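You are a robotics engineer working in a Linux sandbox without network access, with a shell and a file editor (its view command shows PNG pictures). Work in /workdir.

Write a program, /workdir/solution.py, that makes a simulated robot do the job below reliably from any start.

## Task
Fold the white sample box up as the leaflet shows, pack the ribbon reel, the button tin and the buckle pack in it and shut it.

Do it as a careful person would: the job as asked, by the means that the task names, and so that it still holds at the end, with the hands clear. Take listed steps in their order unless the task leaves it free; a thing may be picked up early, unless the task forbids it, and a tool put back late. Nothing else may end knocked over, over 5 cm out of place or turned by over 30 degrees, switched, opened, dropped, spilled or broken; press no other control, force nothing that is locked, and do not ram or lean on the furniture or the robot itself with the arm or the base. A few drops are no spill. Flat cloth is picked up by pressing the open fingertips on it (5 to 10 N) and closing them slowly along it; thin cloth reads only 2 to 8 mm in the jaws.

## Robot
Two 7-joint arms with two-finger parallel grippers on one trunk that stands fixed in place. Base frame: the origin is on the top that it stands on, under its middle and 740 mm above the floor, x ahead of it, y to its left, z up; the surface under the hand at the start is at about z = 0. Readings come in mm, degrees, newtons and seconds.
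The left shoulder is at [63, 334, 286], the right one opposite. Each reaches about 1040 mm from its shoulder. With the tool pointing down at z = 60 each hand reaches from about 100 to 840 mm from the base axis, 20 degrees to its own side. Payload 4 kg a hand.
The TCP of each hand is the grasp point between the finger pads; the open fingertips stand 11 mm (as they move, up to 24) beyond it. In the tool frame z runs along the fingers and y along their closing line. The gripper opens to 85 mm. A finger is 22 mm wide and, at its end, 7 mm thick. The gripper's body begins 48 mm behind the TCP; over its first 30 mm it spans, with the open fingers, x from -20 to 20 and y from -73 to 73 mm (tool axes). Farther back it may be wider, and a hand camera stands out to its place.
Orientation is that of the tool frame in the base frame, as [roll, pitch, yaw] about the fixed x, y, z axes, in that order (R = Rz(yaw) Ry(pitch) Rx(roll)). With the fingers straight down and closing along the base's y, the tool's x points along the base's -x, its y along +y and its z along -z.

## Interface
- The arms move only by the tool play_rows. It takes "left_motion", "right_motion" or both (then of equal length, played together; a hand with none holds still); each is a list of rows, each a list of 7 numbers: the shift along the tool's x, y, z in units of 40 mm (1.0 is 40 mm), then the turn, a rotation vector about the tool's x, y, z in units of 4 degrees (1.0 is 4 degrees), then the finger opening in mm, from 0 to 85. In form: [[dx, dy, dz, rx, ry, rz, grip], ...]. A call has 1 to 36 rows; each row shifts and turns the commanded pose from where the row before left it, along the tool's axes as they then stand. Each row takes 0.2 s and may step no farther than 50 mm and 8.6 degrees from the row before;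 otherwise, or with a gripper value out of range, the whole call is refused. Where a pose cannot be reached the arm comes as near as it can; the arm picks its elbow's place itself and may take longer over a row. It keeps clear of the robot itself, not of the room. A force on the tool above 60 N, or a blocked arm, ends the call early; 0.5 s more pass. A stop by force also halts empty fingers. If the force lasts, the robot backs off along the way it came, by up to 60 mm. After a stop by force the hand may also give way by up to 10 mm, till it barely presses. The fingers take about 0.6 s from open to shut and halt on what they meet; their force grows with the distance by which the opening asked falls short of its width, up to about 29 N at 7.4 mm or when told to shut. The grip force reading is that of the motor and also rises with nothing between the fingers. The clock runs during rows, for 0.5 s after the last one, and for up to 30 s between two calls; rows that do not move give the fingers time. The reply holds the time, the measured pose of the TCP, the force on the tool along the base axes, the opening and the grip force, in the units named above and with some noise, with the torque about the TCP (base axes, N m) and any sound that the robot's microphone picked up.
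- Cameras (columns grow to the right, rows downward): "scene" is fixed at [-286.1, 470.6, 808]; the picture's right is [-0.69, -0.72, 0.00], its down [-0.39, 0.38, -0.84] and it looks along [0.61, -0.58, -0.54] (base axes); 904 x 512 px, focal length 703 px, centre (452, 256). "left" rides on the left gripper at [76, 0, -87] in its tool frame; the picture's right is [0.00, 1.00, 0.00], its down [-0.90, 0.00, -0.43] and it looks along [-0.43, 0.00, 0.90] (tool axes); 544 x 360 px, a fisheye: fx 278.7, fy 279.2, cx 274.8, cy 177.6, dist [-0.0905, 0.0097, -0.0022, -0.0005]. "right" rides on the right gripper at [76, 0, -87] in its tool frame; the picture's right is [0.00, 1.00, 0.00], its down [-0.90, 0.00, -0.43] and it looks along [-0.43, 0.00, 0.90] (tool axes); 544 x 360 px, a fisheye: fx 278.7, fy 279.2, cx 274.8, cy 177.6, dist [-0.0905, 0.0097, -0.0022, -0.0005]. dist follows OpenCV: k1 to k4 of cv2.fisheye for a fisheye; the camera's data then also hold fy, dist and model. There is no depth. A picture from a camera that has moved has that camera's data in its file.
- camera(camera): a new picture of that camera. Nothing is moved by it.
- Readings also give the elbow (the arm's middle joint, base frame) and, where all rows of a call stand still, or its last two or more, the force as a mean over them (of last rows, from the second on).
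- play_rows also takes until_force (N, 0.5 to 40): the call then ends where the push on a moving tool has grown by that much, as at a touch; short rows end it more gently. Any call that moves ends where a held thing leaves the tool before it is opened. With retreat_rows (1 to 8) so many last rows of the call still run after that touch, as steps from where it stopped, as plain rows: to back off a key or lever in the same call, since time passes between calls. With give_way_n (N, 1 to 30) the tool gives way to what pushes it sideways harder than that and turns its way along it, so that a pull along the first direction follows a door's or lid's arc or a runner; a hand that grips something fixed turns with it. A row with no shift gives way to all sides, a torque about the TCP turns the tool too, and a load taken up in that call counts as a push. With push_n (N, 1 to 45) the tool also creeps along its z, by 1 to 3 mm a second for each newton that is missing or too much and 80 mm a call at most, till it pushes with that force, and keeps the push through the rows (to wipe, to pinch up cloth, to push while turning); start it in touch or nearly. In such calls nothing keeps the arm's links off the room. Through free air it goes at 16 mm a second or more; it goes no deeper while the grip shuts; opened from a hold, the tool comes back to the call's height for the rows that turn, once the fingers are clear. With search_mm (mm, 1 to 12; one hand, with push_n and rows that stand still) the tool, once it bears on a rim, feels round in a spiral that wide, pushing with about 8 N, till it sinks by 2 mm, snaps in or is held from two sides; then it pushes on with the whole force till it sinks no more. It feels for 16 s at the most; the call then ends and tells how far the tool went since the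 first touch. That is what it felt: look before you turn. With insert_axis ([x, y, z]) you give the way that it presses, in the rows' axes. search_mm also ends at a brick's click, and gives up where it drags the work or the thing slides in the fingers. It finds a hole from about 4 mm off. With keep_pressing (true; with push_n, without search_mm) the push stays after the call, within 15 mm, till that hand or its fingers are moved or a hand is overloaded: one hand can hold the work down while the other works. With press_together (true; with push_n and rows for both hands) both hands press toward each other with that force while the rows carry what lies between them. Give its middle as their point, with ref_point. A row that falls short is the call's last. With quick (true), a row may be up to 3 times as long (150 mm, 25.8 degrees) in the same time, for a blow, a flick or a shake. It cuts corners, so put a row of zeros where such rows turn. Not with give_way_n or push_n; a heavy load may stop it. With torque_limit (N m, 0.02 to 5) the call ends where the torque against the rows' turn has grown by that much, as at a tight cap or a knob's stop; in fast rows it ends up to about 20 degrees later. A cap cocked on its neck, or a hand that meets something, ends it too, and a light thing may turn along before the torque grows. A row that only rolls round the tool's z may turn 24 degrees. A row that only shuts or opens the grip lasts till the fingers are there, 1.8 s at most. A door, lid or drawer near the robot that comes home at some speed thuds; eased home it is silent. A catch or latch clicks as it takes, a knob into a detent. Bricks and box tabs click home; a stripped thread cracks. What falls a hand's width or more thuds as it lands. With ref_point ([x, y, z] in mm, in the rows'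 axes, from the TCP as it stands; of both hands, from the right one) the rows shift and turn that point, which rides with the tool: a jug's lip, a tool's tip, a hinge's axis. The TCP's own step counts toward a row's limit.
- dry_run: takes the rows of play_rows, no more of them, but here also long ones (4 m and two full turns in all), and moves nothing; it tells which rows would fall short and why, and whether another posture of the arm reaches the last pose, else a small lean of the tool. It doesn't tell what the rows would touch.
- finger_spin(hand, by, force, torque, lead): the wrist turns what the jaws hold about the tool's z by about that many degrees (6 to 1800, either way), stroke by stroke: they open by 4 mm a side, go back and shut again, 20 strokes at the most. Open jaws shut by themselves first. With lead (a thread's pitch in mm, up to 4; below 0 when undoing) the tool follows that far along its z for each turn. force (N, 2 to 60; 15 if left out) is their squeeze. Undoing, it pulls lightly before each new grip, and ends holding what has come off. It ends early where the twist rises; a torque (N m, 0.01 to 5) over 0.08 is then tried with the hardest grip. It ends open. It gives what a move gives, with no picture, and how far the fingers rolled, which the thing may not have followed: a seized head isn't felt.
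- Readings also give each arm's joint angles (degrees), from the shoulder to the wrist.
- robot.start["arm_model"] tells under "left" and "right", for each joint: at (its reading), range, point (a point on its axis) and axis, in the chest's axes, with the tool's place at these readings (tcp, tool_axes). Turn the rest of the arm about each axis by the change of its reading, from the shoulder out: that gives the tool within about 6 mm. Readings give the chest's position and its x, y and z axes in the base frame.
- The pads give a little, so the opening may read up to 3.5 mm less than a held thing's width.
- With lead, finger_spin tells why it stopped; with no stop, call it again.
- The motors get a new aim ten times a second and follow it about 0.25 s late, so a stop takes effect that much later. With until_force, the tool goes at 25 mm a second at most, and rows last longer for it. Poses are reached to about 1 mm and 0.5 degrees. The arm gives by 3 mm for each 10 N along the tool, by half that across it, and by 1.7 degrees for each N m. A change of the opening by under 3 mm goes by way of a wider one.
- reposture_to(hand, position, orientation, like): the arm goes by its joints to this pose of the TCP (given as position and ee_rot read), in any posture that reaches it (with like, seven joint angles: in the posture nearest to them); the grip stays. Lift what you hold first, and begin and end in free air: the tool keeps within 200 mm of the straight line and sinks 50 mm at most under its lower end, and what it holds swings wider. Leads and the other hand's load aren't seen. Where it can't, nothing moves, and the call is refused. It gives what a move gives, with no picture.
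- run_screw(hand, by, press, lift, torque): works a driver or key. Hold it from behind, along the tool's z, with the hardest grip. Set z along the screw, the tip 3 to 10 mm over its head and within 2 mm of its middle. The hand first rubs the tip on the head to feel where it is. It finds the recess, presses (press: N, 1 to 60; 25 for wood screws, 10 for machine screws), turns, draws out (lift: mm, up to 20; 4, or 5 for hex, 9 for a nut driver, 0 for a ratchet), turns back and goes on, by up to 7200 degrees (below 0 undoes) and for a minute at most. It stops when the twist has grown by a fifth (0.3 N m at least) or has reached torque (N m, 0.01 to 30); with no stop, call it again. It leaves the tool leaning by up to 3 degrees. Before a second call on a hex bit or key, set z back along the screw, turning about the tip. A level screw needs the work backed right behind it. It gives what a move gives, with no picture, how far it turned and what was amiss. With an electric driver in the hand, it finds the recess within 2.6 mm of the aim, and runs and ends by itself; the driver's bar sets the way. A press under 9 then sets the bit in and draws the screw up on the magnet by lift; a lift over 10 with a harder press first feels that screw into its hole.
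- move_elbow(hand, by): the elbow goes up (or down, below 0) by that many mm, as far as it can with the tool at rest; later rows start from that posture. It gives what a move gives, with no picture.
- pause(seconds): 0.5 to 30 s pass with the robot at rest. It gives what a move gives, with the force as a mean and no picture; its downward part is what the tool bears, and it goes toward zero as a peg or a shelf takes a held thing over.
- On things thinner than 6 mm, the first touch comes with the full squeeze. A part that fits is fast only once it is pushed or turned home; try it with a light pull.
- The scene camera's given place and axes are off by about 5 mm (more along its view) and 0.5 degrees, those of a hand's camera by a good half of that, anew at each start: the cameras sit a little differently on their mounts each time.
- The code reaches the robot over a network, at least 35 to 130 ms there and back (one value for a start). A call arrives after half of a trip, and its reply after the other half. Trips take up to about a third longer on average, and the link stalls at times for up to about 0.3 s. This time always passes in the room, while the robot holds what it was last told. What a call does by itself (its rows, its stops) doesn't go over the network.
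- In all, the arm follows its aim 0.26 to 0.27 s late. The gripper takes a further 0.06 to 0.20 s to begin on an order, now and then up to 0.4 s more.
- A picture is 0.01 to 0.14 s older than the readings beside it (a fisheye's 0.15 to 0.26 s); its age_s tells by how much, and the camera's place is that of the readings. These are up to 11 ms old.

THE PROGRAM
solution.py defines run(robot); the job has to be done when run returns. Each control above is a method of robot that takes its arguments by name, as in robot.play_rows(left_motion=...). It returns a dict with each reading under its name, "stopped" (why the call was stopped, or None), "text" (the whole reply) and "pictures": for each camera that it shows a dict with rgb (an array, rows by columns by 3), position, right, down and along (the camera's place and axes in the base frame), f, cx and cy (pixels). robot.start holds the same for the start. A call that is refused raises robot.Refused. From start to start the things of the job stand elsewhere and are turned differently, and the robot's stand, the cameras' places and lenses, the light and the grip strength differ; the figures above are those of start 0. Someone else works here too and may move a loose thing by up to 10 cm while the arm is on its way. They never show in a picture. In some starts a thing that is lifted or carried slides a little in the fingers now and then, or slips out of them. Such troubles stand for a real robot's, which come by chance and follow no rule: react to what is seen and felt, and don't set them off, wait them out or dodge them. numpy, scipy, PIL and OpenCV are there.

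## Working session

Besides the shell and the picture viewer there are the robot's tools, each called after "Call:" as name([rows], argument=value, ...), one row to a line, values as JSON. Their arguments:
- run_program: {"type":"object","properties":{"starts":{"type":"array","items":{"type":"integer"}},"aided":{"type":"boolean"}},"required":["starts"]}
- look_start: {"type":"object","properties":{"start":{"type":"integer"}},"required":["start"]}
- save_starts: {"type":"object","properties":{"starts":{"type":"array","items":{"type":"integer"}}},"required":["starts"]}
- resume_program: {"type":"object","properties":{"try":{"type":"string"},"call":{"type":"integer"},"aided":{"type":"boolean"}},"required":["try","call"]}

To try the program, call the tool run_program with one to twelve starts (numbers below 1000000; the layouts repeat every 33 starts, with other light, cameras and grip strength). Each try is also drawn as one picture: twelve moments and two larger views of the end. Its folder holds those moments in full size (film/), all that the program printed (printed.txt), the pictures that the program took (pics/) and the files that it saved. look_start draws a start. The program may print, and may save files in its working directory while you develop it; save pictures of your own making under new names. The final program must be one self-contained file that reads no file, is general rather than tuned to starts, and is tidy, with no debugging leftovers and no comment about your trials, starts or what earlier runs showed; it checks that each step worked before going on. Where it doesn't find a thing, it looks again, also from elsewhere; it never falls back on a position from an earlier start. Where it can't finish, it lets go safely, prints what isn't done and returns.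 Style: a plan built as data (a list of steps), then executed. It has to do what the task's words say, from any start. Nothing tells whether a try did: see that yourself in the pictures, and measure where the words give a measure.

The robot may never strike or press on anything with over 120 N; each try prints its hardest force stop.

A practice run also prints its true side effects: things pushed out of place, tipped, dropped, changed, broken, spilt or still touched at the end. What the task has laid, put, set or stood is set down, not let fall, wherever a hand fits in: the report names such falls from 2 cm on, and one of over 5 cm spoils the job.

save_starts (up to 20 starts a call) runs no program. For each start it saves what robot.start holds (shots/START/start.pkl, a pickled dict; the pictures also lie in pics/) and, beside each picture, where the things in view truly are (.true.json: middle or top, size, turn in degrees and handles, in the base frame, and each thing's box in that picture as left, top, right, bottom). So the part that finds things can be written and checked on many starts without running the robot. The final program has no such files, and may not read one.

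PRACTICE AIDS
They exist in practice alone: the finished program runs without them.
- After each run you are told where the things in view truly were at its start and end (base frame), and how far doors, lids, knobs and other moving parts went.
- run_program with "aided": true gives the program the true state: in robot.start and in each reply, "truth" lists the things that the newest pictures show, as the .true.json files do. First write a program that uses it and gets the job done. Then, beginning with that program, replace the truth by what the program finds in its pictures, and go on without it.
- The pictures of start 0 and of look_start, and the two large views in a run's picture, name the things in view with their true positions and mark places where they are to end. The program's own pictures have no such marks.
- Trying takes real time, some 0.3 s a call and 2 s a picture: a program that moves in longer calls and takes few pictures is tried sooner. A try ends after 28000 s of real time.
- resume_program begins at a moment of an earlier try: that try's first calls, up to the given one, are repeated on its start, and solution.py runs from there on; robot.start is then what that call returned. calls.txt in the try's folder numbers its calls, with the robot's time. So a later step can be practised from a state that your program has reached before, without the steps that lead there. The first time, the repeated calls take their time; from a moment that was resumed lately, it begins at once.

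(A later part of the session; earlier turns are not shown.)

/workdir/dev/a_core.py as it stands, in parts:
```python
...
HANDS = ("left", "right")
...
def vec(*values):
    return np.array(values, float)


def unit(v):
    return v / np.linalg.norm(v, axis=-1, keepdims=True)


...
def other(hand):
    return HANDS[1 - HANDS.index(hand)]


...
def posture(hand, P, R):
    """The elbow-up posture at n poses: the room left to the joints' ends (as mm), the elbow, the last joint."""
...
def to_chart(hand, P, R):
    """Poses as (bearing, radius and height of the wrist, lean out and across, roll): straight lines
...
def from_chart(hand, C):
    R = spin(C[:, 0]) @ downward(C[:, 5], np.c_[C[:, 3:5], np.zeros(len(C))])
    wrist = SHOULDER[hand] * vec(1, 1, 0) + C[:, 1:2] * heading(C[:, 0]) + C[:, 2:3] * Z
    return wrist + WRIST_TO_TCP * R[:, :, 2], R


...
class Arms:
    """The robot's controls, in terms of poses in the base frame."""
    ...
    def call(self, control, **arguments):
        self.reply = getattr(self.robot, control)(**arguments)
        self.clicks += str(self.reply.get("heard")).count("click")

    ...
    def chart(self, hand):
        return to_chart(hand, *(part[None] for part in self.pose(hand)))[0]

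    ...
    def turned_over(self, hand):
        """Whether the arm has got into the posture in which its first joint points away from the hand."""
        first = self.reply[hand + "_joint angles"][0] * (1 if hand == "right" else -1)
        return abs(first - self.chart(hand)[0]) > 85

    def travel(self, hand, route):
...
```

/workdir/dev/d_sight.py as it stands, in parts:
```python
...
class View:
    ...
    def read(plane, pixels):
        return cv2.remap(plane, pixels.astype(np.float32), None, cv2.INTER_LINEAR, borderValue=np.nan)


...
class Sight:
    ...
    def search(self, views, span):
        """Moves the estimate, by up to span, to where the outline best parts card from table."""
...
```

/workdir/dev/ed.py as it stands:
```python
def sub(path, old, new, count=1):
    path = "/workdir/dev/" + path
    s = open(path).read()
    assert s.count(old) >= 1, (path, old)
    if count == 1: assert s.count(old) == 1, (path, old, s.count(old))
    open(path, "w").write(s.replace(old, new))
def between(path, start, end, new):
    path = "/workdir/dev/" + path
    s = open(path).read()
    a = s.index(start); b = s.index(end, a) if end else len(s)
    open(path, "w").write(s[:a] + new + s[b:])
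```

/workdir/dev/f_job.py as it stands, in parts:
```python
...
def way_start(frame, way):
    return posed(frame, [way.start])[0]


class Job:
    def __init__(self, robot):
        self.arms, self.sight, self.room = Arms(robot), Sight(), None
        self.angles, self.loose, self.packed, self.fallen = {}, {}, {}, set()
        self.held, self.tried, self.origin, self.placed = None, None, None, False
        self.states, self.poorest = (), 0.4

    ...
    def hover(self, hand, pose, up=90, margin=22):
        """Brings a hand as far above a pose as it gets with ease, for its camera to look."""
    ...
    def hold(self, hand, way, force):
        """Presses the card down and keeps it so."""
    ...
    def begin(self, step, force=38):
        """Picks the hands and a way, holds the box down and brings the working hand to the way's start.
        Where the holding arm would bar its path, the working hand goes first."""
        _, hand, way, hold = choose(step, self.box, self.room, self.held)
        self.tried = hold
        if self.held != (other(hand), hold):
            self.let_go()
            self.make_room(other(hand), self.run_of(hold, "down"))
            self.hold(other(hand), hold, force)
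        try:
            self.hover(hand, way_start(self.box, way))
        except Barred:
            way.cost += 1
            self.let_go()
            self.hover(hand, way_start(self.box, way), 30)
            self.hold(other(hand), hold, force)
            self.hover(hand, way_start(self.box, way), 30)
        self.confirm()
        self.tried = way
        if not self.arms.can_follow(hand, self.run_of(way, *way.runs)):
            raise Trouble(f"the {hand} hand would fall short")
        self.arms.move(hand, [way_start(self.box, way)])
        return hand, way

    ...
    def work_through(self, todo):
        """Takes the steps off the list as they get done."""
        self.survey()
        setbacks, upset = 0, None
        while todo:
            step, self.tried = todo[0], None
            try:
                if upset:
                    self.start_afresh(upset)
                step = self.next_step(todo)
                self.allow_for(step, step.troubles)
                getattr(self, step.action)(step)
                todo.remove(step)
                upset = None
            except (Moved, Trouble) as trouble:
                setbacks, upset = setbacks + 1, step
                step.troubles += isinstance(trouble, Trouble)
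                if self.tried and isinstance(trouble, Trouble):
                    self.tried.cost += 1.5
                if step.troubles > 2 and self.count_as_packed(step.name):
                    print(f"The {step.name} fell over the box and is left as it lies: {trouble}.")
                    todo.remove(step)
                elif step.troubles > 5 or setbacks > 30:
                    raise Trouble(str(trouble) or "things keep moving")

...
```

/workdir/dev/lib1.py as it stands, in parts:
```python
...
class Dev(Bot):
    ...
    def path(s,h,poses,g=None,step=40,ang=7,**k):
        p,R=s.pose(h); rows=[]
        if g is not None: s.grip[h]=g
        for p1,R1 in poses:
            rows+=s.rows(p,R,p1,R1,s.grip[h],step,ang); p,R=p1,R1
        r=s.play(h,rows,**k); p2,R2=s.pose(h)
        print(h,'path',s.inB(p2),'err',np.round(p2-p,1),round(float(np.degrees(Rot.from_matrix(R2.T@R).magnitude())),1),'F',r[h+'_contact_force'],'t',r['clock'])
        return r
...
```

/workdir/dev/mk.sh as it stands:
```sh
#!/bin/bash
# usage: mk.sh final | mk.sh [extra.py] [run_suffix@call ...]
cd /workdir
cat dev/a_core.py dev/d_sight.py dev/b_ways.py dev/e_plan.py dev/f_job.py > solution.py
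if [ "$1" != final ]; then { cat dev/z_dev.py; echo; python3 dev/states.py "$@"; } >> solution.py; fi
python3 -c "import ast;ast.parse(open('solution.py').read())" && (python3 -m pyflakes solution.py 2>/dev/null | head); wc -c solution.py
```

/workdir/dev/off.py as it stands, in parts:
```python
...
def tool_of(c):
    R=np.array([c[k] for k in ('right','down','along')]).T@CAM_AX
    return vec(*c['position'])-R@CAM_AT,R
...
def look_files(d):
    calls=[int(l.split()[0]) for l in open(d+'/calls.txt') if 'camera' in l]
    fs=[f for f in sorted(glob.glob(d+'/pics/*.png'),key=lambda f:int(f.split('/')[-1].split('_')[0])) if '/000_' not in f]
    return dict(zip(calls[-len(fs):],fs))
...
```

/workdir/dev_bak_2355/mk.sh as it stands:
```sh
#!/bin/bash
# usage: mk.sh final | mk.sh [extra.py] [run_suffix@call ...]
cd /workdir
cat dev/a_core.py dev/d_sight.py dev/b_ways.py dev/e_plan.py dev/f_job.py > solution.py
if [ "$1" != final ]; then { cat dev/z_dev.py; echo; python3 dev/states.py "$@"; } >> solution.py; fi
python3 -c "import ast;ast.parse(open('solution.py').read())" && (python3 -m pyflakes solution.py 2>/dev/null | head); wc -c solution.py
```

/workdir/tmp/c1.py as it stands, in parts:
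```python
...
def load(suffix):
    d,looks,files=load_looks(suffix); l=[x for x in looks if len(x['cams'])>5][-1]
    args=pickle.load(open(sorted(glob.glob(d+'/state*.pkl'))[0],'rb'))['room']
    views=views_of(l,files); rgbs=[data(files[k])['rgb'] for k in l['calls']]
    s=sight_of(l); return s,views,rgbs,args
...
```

```bash
cd /workdir; cat > solution.py <<'E'
def run(robot):
    s = robot.start
    print(*[l for l in s["text"].split("\n") if any(k in l for k in ("position", "rot", "joint", "elbow")) and "chest" not in l], sep="\n")
E
awk '{printf "%s:%s:%s ", $1,$2,substr($4,1,4)} END{print ""}' runs/097_start204/calls.txt | cut -c1-1520
python3 - <<'E'
import glob,re
for f in sorted(glob.glob('/workdir/runs/0[89]*/log.txt')):
    out=[]
    for l in open(f):
        m=re.search(r'\[(\d+) t\d+\] (\S+).*J\[([^\]]+)\]',l)
        if m:
            q=list(map(int,m[3].split()))
            if abs(q[4])>100 or q[5]<-30: out.append((m[1],m[2],q))
    if out: print(f[14:-8],len(out),out[0],out[-1][0])
E
```

```text
1:4.0:play 2:6.3:repo 3:7.2:play 4:8.7:repo 5:9.7:play 6:10.2:came 7:14.1:play 8:14.6:came 9:18.4:play 10:18.9:came 11:19.8:play 12:20.3:came 13:24.1:play 14:24.6:came 15:28.3:play 16:28.8:came 17:29.3:came 18:36.2:play 19:39.2:play 20:42.4:play 21:43.5:move 22:44.5:play 23:45.0:came 24:45.1:came 25:45.2:came 26:46.7:play 27:47.6:play 28:48.6:play 29:50.1:play 30:51.6:play 31:52.4:play 32:53.7:play 33:55.1:play 34:55.9:play 35:58.4:play 36:58.9:came 37:59.0:came 38:59.1:came 39:59.6:dry_ 40:60.6:play 41:61.4:play 42:62.2:play 43:63.0:play 44:64.2:play 45:65.4:play 46:66.3:play 47:67.1:play 48:67.9:play 49:68.7:play 50:72.7:play 51:75.3:paus 52:76.1:play 53:77.1:play 54:80.4:play 55:81.2:play 56:85.8:paus 57:87.4:play 58:88.0:came 59:88.1:came 60:88.2:came 61:98.7:play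 62:99.6:play 63:102.1:play 64:103.5:play 65:104.0:came 66:104.2:came 67:104.3:came 68:105.8:play 69:106.6:play 70:107.4:play 71:110.2:play 72:111.4:play 73:113.6:play 74:114.8:play 75:115.8:play 76:116.4:came 77:116.5:came 78:116.6:came 79:120.2:play 80:123.2:play 81:126.2:play 82:127.4:play 83:127.9:came 84:128.0:came 85:128.1:came 86:129.7:play 87:130.6:play 88:131.8:play 89:133.4:play 90:134.8:play 91:135.6:play 92:137.5:play 93:138.3:play 94:138.8:came 95:138.9:came 96:139.0:came 97:139.6:dry_ 98:140.6:play 99:141.4:play 100:142.3:play 101:143.1:play 102:144.3:play 103:145.5:play 104:146.4:play 105:147.2:play 106:148.0:play 107:148.8:play 108:149.7:play 109:153.7:play 110:156.3:paus 111:157.2:play 112:158.2:play 113:161.4:play 
080_start45 12 ('612', 'shut<work_through', [46, 63, -56, 66, -130, -64, 2]) 630
082_start56 13 ('593', 'shut<work_through', [28, 64, -66, 82, -124, -46, -30]) 613
086_start84 12 ('650', 'shut<work_through', [30, 60, -64, 89, -124, -42, -34]) 668
086_start85 12 ('522', 'shut<work_through', [26, 63, -66, 84, -123, -46, -30]) 541
```

```bash
cd /workdir; python3 - <<'E'
import sys; sys.path.insert(0,'/workdir/dev')
from off import *
d='/workdir/runs/097_start204'
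for k,f in look_files(d).items():
    if k>180: break
    if 'right' in f:
        p,R=tool_of(json.load(open(f[:-4]+'.json'))); C=to_chart('right',p[None],R[None])[0]
        room,el,roll=posture('right',p[None],R[None]); w=p-WRIST_TO_TCP*R[:,2]; fa=unit(w-el[0])
        print(k,p.round(),C.round(),'bend',np.degrees(np.arccos(fa@R[:,2])).round(),'roll',roll.round())
E
```

```text
12 [312. -45. 440.] [ 48. 381. 750.   0.  -0. 120.] bend 99.0 roll [120.]
14 [313. -46. 439.] [ 48. 381. 749.   0.   0.  -0.] bend 99.0 roll [-0.]
16 [313. -45. 440.] [  48.  378.  749.   -0.    0. -120.] bend 98.0 roll [-120.]
24 [270. 416. 126.] [ 75. 649. 409. -24.   1. 133.] bend 46.0 roll [132.]
37 [279. 444.  27.] [ 74. 657. 299. -29.  -0. 133.] bend 31.0 roll [133.]
59 [280. 442.  27.] [ 74. 656. 299. -28.   0. 134.] bend 31.0 roll [134.]
66 [326. 141. 299.] [ 61. 540. 608.  -0.  -0. 119.] bend 84.0 roll [119.]
77 [326. 141. 299.] [ 61. 540. 608.   0.  -0. 119.] bend 84.0 roll [119.]
84 [270. 328. 122.] [  69.  511.  371.  -35.   -8. -168.] bend 12.0 roll [-144.]
95 [274. 353.  27.] [  69.  526.  269.  -38.   -8. -167.] bend 8.0 roll [148.]
118 [271. 357.  27.] [  70.  527.  268.  -38.   -8. -167.] bend 8.0 roll [149.]
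124 [271. 357.  27.] [  70.  527.  268.  -38.   -8. -167.] bend 8.0 roll [149.]
132 [271. 357.  27.] [  70.  527.  268.  -38.   -8. -167.] bend 8.0 roll [149.]
138 [271. 357.  27.] [  70.  527.  268.  -38.   -8. -167.] bend 8.0 roll [149.]
146 [271. 357.  27.] [  70.  527.  268.  -38.   -8. -167.] bend 8.0 roll [149.]
152 [266. 330.  64.] [  69.  500.  304.  -38.   -9. -167.] bend 9.0 roll [147.]
173 [331. 138. 392.] [  60.  540.  701.   -0.    0. -135.] bend 102.0 roll [-135.]
178 [331. 138. 391.] [  60.  540.  701.   -0.    0. -135.] bend 102.0 roll [-135.]
```

```bash
cd /workdir; cat dev/a_core.py > solution.py; cat >> solution.py <<'E'
def run(robot):
    arms = Arms(robot); arms.gap = {h: 0.0 for h in HANDS}
    def tell(tag): print(tag, *[f"{h} {np.round(arms.chart(h))} J{np.round(arms.reply[h + '_joint angles'])}" for h in HANDS], arms.reply["clock"])
    tell("start")
    hand, side = "right", 1
    here = arms.chart(hand)
    for goal in (here, vec(here[0], 380, 750, 0, 0, here[5]), vec(here[0], 380, 750, 0, 0, 45), vec(here[0], 380, 750, 0, 0, -45), vec(here[0], 380, 750, 0, 0, 135), vec(here[0]-40, 380, 750, 0, 0, here[5])):
        (p,), (R,) = from_chart(hand, goal[None])
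        try:
            arms.call("reposture_to", hand=hand, position=p.tolist(), orientation=Rotation.from_matrix(R).as_euler("xyz", degrees=True).tolist(),
                      like=vec(side * goal[0], 10, 0, 70, 0, 100, side * goal[5]).tolist())
            tell(f"ok {goal}"); print(arms.reply["text"][-300:])
            if arms.reply[hand + "_joint angles"][5] > 0: break
        except robot.Refused as e:
            print("refused", np.round(goal), e)
E
```

```text
(no output)
```

Call:
resume_program(try="097_start204", call=179, aided=true)

```text
start 204: the program ran to its end; ended at 269 s after 2 calls; force stops 0; side effects: none; picture: runs/100_start204/film.png
truly, at the start (base frame, mm): white sample box middle [327.0, 454.0, 2.0], turned 103.0 degrees; ribbon reel middle [534.0, 698.0, 19.0], turned -124.0 degrees; white sample box inside top [326.0, 454.0, 3.0], turned 103.0 degrees; button tin middle [604.0, 650.0, 18.0], turned -124.0 degrees; buckle pack middle [685.0, 595.0, 18.0], turned -124.0 degrees; white sample box right back ear middle [191.0, 547.0, 2.0], turned to 0.0 degrees (shut 90.0, open 0.0); sample box leaflet middle [531.0, 201.0, 133.0], turned -137.0 degrees; white sample box right side middle [299.0, 573.0, 2.0], turned to 0.0 degrees (shut 90.0, open 0.0); white sample box right lid wing middle [85.0, 512.0, 2.0], turned to 0.0 degrees (shut 90.0, open 0.0); white sample box back wall middle [218.0, 428.0, 2.0], turned to -0.0 degrees (shut 90.0, open 0.0); white sample box right front ear middle [409.0, 599.0, 2.0], turned to -0.0 degrees (shut 90.0, open 0.0); white sample box lid middle [114.0, 404.0, 2.0], turned to -0.0 degrees (shut 90.0, open 0.0); white sample box lid flap middle [14.0, 380.0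, 2.0], turned to 0.0 degrees (shut 90.0, open 0.0); checked neckerchief middle [228.0, -255.0, 21.0]
truly, at the end (base frame, mm): white sample box middle [305.0, 402.0, 2.0], turned 143.0 degrees; ribbon reel middle [534.0, 698.0, 19.0], turned -124.0 degrees; white sample box inside top [304.0, 401.0, 3.0], turned 143.0 degrees; button tin middle [604.0, 650.0, 18.0], turned -124.0 degrees; buckle pack middle [685.0, 595.0, 18.0], turned -124.0 degrees; white sample box left front ear middle [412.0, 431.0, 29.0], turned to 83.7 degrees (shut 90.0, open 0.0); white sample box right front ear middle [303.0, 514.0, 28.0], turned to 79.7 degrees (shut 90.0, open 0.0); white sample box front wall middle [372.0, 493.0, 2.0], turned to 0.1 degrees (shut 90.0, open 0.0); white sample box wall top middle [389.0, 516.0, 2.0], turned to 0.2 degrees (shut 90.0, open 0.0); white sample box inner wall middle [406.0, 539.0, 2.0], turned to -0.0 degrees (shut 90.0, open 0.0); white sample box right side middle [227.0, 460.0, 27.0], turned to 88.7 degrees (shut 90.0, open 0.0); white sample box left side middle [384.0, 344.0, 27.0], turned to 86.4 degrees (shut 90.0, open 0.0); white sample box back wall middle [238.0, 312.0, 2.0], turned to -0.0 degrees (shut 90.0, open 0.0); white sample box right back ear middle [150.0, 385.0, 27.0], turned to -35.6 degrees (shut 90.0, open 0.0); white sample box left back ear middle [333.0, 249.0, 26.0], turned to -33.2 degrees (shut 90.0, open 0.0); sample box leaflet middle [531.0, 201.0, 133.0], turned -137.0 degrees
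truly, parts that move: white sample box right back ear turns from 90 (shut) to 0 (open) degrees: 0 at the start, -35.6 to 0 on the way, -35.6 at the end; white sample box right side turns from 90 (shut) to 0 (open) degrees: 0 at the start, 0 to 88.7 on the way, 88.7 at the end; white sample box right lid wing turns from 90 (shut) to 0 (open) degrees: 0 at the start, 0 to 0 on the way, 0 at the end; white sample box back wall turns from 90 (shut) to 0 (open) degrees: -0 at the start, -0 to -0 on the way, -0 at the end; white sample box right front ear turns from 90 (shut) to 0 (open) degrees: -0 at the start, -0 to 79.7 on the way, 79.7 at the end; white sample box lid turns from 90 (shut) to 0 (open) degrees: -0 at the start, -0 to -0 on the way, 0 at the end; white sample box lid flap turns from 90 (shut) to 0 (open) degrees: 0 at the start, 0 to 0 on the way, 0 at the end; white sample box front wall turns from 90 (shut) to 0 (open) degrees: 0.1 at the start, 0.1 to 0.1 on the way, 0.1 at the end
start left [ 33. 435. 408.  22.   8.  21.] J[-27.  32.   9. 106. -13.  66. -10.] right [  60.  540.  701.   -0.    0. -135.] J[  48.   36.  -31.   44. -162. -103.   35.] 255.1
refused [  60.  540.  701.   -0.    0. -135.] it found no way there; nothing moved
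ok [  59.96818255  380.          750.            0.            0.
 -135.16818255] left [ 33. 435. 408.  22.   8.  21.] J[-27.  32.   9. 106. -13.  66. -10.] right [  60.  380.  750.   -0.   -0. -135.] J[  60.   10.   -0.   72.   -0.   99. -135.] 268.9
.4, 0.1]
right_moment: [0.03, -0.03, 0.0]
right_finger_gap: 0.0
right_grip_force: 31.6
right_joint angles: [59.5, 9.5, -0.3, 71.5, -0.1, 98.9, -135.1]
right_elbow: [99.1, -273.7, 702.4]
chest position: [-0.1, 0.1, 285.8]
chest axes: [[1.0, 0.0, 0.0], [0.0, 1.0, 0.0], [0.0, 0.0, 1.0]]
stops so far: 1
```

```bash
cd /workdir; cat dev/e_plan.py
```

```text
# ---------------------------------------------------------------- the plan

class Step:
    """What is done to which part, the ways for the working hand and for the one that holds the box down,
    the creases' angles on the way, the angles afterwards and those that the card may spring back to."""

    def __init__(self, stage, action, name, ways=(), holds=(), through=(), result=(), states=()):
        self.stage, self.action, self.name = stage, action, name
        self.ways, self.holds, self.through, self.result, self.states = ways, holds, through, dict(result), states
        self.swept, self.troubles, self.begun = np.zeros((0, 3)), 0, False

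    def __str__(self):
        return f"{self.action.replace('_', ' ')}: {self.name}"


def raised(angles, variants=({},)):
    """The card that stands off the table in any of some variants of the creases' angles."""
    card = np.vstack([card_points({**angles, **variant}) for variant in variants])
    return card[card[:, 2] > 8]


def make_plan():
    """The steps in order.  Those of one stage may be taken in any order.  The flap is bent less than the
    other panels, as it is its spring against the front wall that keeps the lid shut."""
    def holds(*points):
        return hold_ways([vec(x, y, CARD) for x, y in points])

    def bending(name, *angles):
        return [{name: a} for a in angles]

    def square(*names):
        return dict.fromkeys(names, 90)

    floor = holds((0, 0), (0, 50), (0, -50), (-45, 0), (45, 0))
    rear = holds((0, 50), (-40, 50), (40, 50))
    fore = holds(*product((0, -45, 45), (-35, -10)))
    lid = holds((0, 220), (0, 170), (0, 265), (-45, 220), (45, 220))
    ears = [name for name in PANELS if "ear" in name]
    rolling = [dict(front=a, top=15, inner=10) for a in (0, 25, 50, 80)]
    curl_states = [dict(front=a, top=a + 3) for a in (0, 8, 17, 28, 39, 50)]
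    front_states = bending("front", 0, 8, 16, 24, 32, 41, 50, 60) + [square("front", "top", "inner")]
    lid_states = [dict(back=b, lid=l) for b in range(0, 89, 8) for l in range(-8, max(b, 32) + 9, 8)]
    open_states = [state for state in lid_states if state["back"] <= 56]
    plan = [
        *(Step(1, "fold", f"{s} side", fold_ways(f"{s} side", (0, -40, 40), 161), floor,
               bending(f"{s} side", 30, 60, 90, 115, 140, 165), {f"{s} side": 92, f"{s} front ear": -42, f"{s} back ear": -42})
          for s in HANDS),
        *(Step(2, "tuck_in", ear, ear_ways(ear, 157 if "back" in ear else 148), floor, bending(ear, -42, 0, 45, 90), {ear: 85})
          for ear in ears),
        Step(3, "curl", "front", curl_ways(), rear, rolling, dict(front=50, top=53, inner=0), curl_states),
        Step(4, "lock", "front", lock_ways(), rear, rolling,
             square("front", "top", "inner", "left side", "right side", "left front ear", "right front ear"), front_states),
        *(Step(5, "fold", f"{s} wing", fold_ways(f"{s} wing", (0, -25, 25), 170), lid,
               bending(f"{s} wing", 30, 60, 90, 115, 140, 165), {f"{s} wing": 96}) for s in HANDS),
        Step(5, "fold", "flap", fold_ways("flap", (0, -40, 40), 116), lid, bending("flap", 30, 60, 90, 115), {"flap": 66}),
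        Step(6, "swing_up", "back", swing_ways(), fore, bending("back", 17, 34, 51, 68), dict(back=17, lid=0, flap=63), open_states),
        Step(7, "stand_up", "back", push_ways(False), fore, bending("back", 40, 65, 90), dict(back=38, lid=0), open_states),
        *(Step(8 + i, "pack", name, states=open_states) for i, name in enumerate(THINGS)),
        Step(11, "shut", "lid", push_ways(True), guide_ways(),
             bending("back", 40, 65) + [dict(back=90, lid=a, flap=68) for a in (0, 20, 35, 52)],
             square("back", "lid", "flap", "left wing", "right wing", "left back ear", "right back ear"), lid_states),
    ]
    for step in plan:
        angles = {name: a for s in plan if s.stage <= step.stage and s is not step for name, a in s.result.items()}
        if step.through:
            states = np.array([card_points({**angles, **variant}, BORDERS) for variant in step.through])
            step.swept = states[(np.ptp(states, axis=0).max(1) > 5) & (states[..., 2] > 8)]
            if step.action != "shut":
                step.holds = clear_of(step.holds, raised(angles, step.through))
    return plan


# ---------------------------------------------------------------- choosing hands, ways and the box's place

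def shortfall(value, wanted):
    """What it costs to have less room than wanted; with none at all it can't be done."""
    return np.where(value > 0, 4 * np.clip(1 - value / wanted, 0, 1) ** 2, np.inf)


def rate(hand, ways, pose, room, skip=0):
    """For a hand and the ways' frame at pose: (cost, way, balls of the arm) of those that can be done, best first."""
    ways = [way for way in ways if hand in way.hands]
    if not ways:
        return []
    sizes = np.array([len(way.P) for way in ways])
    joints, elbow, _ = posture(hand, place(pose, np.vstack([w.P for w in ways])), spin(pose[2]) @ np.vstack([w.R for w in ways]))
    cost = vec(*[w.cost for w in ways]) + shortfall(np.minimum.reduceat(joints, sizes.cumsum() - sizes), 30)
    live = np.isfinite(cost)
    if not live.any():
        return []
    ways, elbow, sizes = [w for w, ok in zip(ways, live) if ok], elbow[live.repeat(sizes)], sizes[live]
    balls = arm_centres(hand, place(pose, np.vstack([w.centres for w in ways])), elbow)
    footing = np.where(balls[:, :2, 2] < 21, room.on_table(balls[:, :2]) + 5, np.inf).min(1)
    margins = np.minimum(room.clearance(balls, skip), footing) - 10
    cost = cost[live] + shortfall(np.minimum.reduceat(margins, sizes.cumsum() - sizes), 30)
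    rated = zip(cost, ways, np.split(balls, sizes.cumsum()[:-1]))
    return sorted((entry for entry in rated if np.isfinite(entry[0])), key=lambda entry: entry[0])


def choose(step, pose, room, held=None, roughly=False):
    """The cheapest (cost, working hand, way, hold) for a step; held = (hand, hold) costs less, as it is there."""
    best = (np.inf, None, None, None)
    if (room.look_up(room.space, place(pose, step.swept)) < 4).any():
        return best
    for hand in HANDS:
        strokes = rate(hand, step.ways, pose, room)[:4 if roughly else None]
        if not strokes or strokes[0][0] >= best[0]:
            continue
        if not step.holds:
            best = (strokes[0][0], hand, strokes[0][1], None)
            continue
        holds = rate(other(hand), step.holds[::len(step.holds) // 90 + 1 if roughly else 1], pose, room)
        if held and held[0] != hand and held[1] in step.holds:
            holds += [(-3, hold, balls) for _, hold, balls in rate(held[0], [held[1]], pose, room)]
        hold_costs, hold_balls = vec(*[h[0] for h in holds]), np.array([h[2][-1] for h in holds])
        for cost, way, balls in strokes:
            hopeful = np.flatnonzero(cost + hold_costs < best[0])
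            for some in np.array_split(hopeful, len(hopeful) // 20 + 1):
                some = some[cost + hold_costs[some] < best[0]]
                if len(some):
                    total = cost + hold_costs[some] + shortfall(ball_gap(hold_balls[some], ARM_RADII, balls, ARM_RADII) - 25, 30)
                    if total.min() < best[0]:
                        best = (total.min(), hand, way, holds[some[total.argmin()]][1])
    return best


def worth(steps, pose, room):
    """What is gained with the box at pose: by the next steps that can be done there, and a little by later ones."""
    gain, last_stage = 0.0, np.inf
    for step in steps:
        if step.stage > last_stage and gain == 0:
            break
        cost = choose(step, pose, room, roughly=True)[0]
        gain += max(GAIN - cost, 0) * (1 if step.stage <= last_stage else 0.3)
        if cost >= GAIN:
            last_stage = min(last_stage, step.stage)
    return gain


GAIN = 10.0
GRID_STEP, GRID_CELLS = vec(20, 20, 5), np.array([26, 26, 36])
BORNE = np.c_[np.vstack([oblong(150, 130), [(0, 150)]]), np.zeros(5)]


def slides(pose, angles, room, turning):
    """The poses that the box can be slid to, the effort of each and the index of the pose before it.
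    On the way it may overhang the table's edge by more than where it is left."""
    cells = GRID_CELLS * (1, 1, turning)
    shape = 2 * cells + 1
    poses = pose + (np.indices(shape).reshape(3, -1).T - cells) * GRID_STEP
    start = len(poses) // 2
    card = np.vstack([np.unique(np.round(card_points(angles, BORDERS) / 3) * 3, axis=0), np.c_[oblong(70, 70), [10] * 4]])
    support = room.on_table(place_each(poses, BORNE)).min(1)
    margin = support + 35
    for some in np.array_split(np.r_[start, np.flatnonzero(margin > 0)], 40):
        margin[some] = np.minimum(margin[some], room.card_clearance(poses[some], card))
    away = np.linalg.norm((poses - pose) / GRID_STEP, axis=1)
    free = margin > np.minimum(8, margin[start] - 3 + 2 * away)
    effort = 1 + 4 * np.clip(1 - np.minimum(margin, support) / 35, 0, 2) ** 2
    index = np.pad(np.where(free, np.arange(len(poses)), -1).reshape(shape), 1, constant_values=-1)
    graph = sparse.csr_matrix((len(poses), len(poses)))
    for move in list(product((-1, 0, 1), repeat=3))[:13]:
        a, b = index.ravel(), np.roll(index, move, (0, 1, 2)).ravel()
        a, b = a[(a >= 0) & (b >= 0)], b[(a >= 0) & (b >= 0)]
        graph += sparse.csr_matrix(((effort[a] + effort[b]) / 2 * np.linalg.norm(move), (a, b)), graph.shape)
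    total, before = dijkstra(graph, directed=False, indices=start, return_predecessors=True)
    return poses, np.where((support > 8) | (away == 0), total, np.inf), before


def best_slide(steps, pose, angles, room, random):
    """The legs by which to slide the box to the best place for the next steps; or None, if it is best left.
    With no wall to take it by, it is dragged just so far that one can be put up."""
    grips = wall_ways(angles)
    poses, effort, before = slides(pose, angles, room, bool(grips))
    within = np.flatnonzero(np.isfinite(effort))
    tree, values = cKDTree(poses[within] / GRID_STEP), {}

    def value(at, bother):
        gain = worth(steps, at, room) if grips else max(worth([step], at, room) for step in steps[:2])
        return gain - bother if gain > 0 else -np.inf

    def weigh(nodes):
        values.update({n: value(poses[n], 4 + effort[n] / 12 if grips else 1 + effort[n] / 3) for n in set(nodes) - set(values)})

    def best_nodes(count):
        return sorted(values, key=values.get, reverse=True)[:count]

    likely = 1 / (effort[within] + 10)
    for _ in range(4):
        weigh(random.choice(within, 300, p=likely / likely.sum()))
        if np.isfinite(max(values.values())):
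            break
    for spread in (4, 3, 2, 1.5, 1):
        around = poses[best_nodes(5)].repeat(7, 0) / GRID_STEP
        weigh(within[tree.query(around + spread * random.normal(size=around.shape))[1]])
    staying = value(pose, 0)
    grips = grips or hold_ways([vec(x, y, CARD) for x, y in product((0, -40, 40), (70, 30, 0))], (0, 12))
    for node in best_nodes(25):
        path = [node]
        while before[path[-1]] >= 0:
            path.append(before[path[-1]])
        path = poses[path[::-1]]
        path[1:-1] = (path[:-2] + 2 * path[1:-1] + path[2:]) / 4
        legs = values[node] > staying and cut_up(path, grips, angles, room)
        if legs:
            return legs
    return None


def cut_up(path, grips, angles, room):
    """Cuts a path of the box into legs (hand, grip, poses of the box), each as long as one grip lasts."""
    grips = clear_of(grips, card_points(angles), 3, 6)
    costs = {}
    for hand, grip in product(HANDS, grips):
        P, R = place_each(path, grip.P[-1:])[:, 0], spin(path[:, 2]) @ grip.R[-1]
        joints, elbow, _ = posture(hand, P, R)
        margin = room.clearance(arm_centres(hand, place_each(path, grip.centres[-1]), elbow)) - 10
        costs[hand, grip] = grip.cost + shortfall(joints - 8, 30) + shortfall(margin, 30)
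    legs, at = [], 0
    while at < len(path) - 1:
        def gain(key):
            worst = np.maximum.accumulate(costs[key][at:])
            gains = np.arange(len(worst)) + 5 * (np.arange(len(worst)) == len(worst) - 1) - 2 * worst
            return gains[1:].max(), at + 1 + gains[1:].argmax()
        key = max(costs, key=gain)
        value, end = gain(key)
        if not np.isfinite(value):
            return None
        legs.append((*key, path[at:end + 1]))
        at = end
    return legs


SLOTS = {"ribbon reel": vec(-44, -9, CARD), "button tin": vec(44, -9, CARD), "buckle pack": vec(0, 40, CARD)}


def carry_ways(name, thing, base, around, card, room):
    """Ways to set a thing down in the box, each with a way to pick it up, in its own frame, at the same lean.
    around are points of the base frame and card points of the box frame to keep clear of."""
    half = THINGS[name].max(0)
    round_ = len(THINGS[name]) > 4
    ways = []
    for hand, lean, across in product(HANDS, (0, -18, 18, -34, 34), (0,) if round_ else (0, 1)):
        gap = min(2 * half[across] + 24, 85)
        yaws = np.arange(0, 360, 15) if round_ else vec(90, 270) + 90 * across
        picks = [grip_way(base * Z, yaw, lean, gap, abs(lean) / 12 + 2.5 * across) for yaw in yaws]
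        for cost, pick, _ in rate(hand, clear_of(picks, unplace(thing, around), 2), thing, room, 6)[:1]:
            ways += [grip_way(SLOTS[name], yaw, lean, 2 * half[across] + 10, cost + abs(sin(yaw)) * round_, hands=[hand], pick=pick)
                     for yaw in (np.arange(0, 360, 45) if round_ else vec(0, 180) + 90 * across)]
    return clear_of(ways, card, 2)


def thing_points(name, pose, base):
    outline = THINGS[name]
    rim = np.vstack([along([*a, 0], [*b, 0], 6) for a, b in zip(outline, np.roll(outline, -1, 0))])
    return place(pose, np.vstack([rim + (base + h) * Z for h in (6, THING_HEIGHT)]))
```

```bash
cd /workdir; cat > tmp/ed6.py <<'E'
import sys; sys.path.insert(0,'/workdir/dev')
from ed import *
sub('a_core.py','''        """Whether the arm has got into the posture in which its first joint points away from the hand."""
        first = self.reply[hand + "_joint angles"][0] * (1 if hand == "right" else -1)
        return abs(first - self.chart(hand)[0]) > 85
''','''        """Whether the arm has got into a posture with its first joint pointing away from the hand or its wrist bent backward."""
        first, *_, wrist, _ = self.reply[hand + "_joint angles"]
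        return abs(first * (1 if hand == "right" else -1) - self.chart(hand)[0]) > 85 or wrist < -30
''')
sub('f_job.py','''        self.held, self.tried, self.origin, self.placed = None, None, None, False
''','''        self.held, self.tried, self.origin, self.placed = None, [], None, False
''')
sub('f_job.py','''        self.tried = hold
''','''        self.tried = [hold]
''')
sub('f_job.py','''            self.hold(other(hand), hold, force)
        try:
            self.hover(hand, way_start(self.box, way))
''','''            self.hold(other(hand), hold, force)
        self.tried = [hold, way]
        try:
            self.hover(hand, way_start(self.box, way))
''')
sub('f_job.py','''        self.tried = way
''','''        self.tried = [way]
''')
sub('f_job.py','''            step, self.tried = todo[0], None
''','''            step, self.tried = todo[0], []
''')
sub('f_job.py','''                step.troubles += isinstance(trouble, Trouble)
                if self.tried and isinstance(trouble, Trouble):
                    self.tried.cost += 1.5
''','''                if isinstance(trouble, Trouble):
                    step.troubles += 1
                    for way in self.tried:
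                        way.cost += 1.5
''')
E
python3 tmp/ed6.py; grep -n "tried" dev/f_job.py; dev/mk.sh final
cat > tmp/lint.py <<'E'
import ast,builtins,symtable,re,collections
src=open('/workdir/solution.py').read(); tree=ast.parse(src)
top=symtable.symtable(src,'s','exec'); G={s.get_name() for s in top.get_symbols() if s.is_assigned() or s.is_imported() or s.is_namespace()}
def walk(t):
    for s in t.get_symbols():
        if s.is_global() and s.is_referenced() and s.get_name() not in G and not hasattr(builtins,s.get_name()): print('undefined',t.get_name(),s.get_name())
    for c in t.get_children(): walk(c)
walk(top)
words=collections.Counter(re.findall(r'\w+',src))
for n in ast.walk(tree):
    if isinstance(n,(ast.FunctionDef,ast.ClassDef)) and words[n.name]<2 and not n.name.startswith('__') and n.name!='run': print('unused',n.name)
for g in G:
    if words[g]<2 and g!='run': print('unused global',g)
for f in ast.walk(tree):
    if isinstance(f,ast.FunctionDef):
        st={n.id for n in ast.walk(f) if isinstance(n,ast.Name) and isinstance(n.ctx,ast.Store)}|{a.arg for a in f.args.args}
        ld={n.id for n in ast.walk(f) if isinstance(n,ast.Name) and isinstance(n.ctx,ast.Load)}
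        if st-ld-{'_','self'}: print('unused local',f.name,st-ld-{'_','self'})
attrs={n.attr for n in ast.walk(tree) if isinstance(n,ast.Attribute) and isinstance(n.ctx,ast.Store)}-{n.attr for n in ast.walk(tree) if isinstance(n,ast.Attribute) and isinstance(n.ctx,ast.Load)}
print('attrs only stored',attrs,'longest line',max(map(len,src.split('\n'))),'lines',src.count('\n'))
E
python3 tmp/lint.py; cp -r dev dev_bak_0055
```

```text
22:        self.held, self.tried, self.origin, self.placed = None, [], None, False
83:        """Lets the next looks weigh the states that a step may have left the card in.  When a step is tried
267:        self.tried = [hold]
272:        self.tried = [hold, way]
282:        self.tried = [way]
628:            step, self.tried = todo[0], []
641:                    for way in self.tried:
105342 solution.py
unused global LID_HINGE
unused local match {'score'}
attrs only stored set() longest line 142 lines 2128
```

```bash
cd /workdir; grep -n "LID_HINGE" dev/[abdef]_*.py
```

```text
dev/b_ways.py:151:BACK_CREASE, LID_HINGE = vec(0, HALF_D, CARD / 2), vec(0, HALF_D, CARD / 2 + WALL)
```

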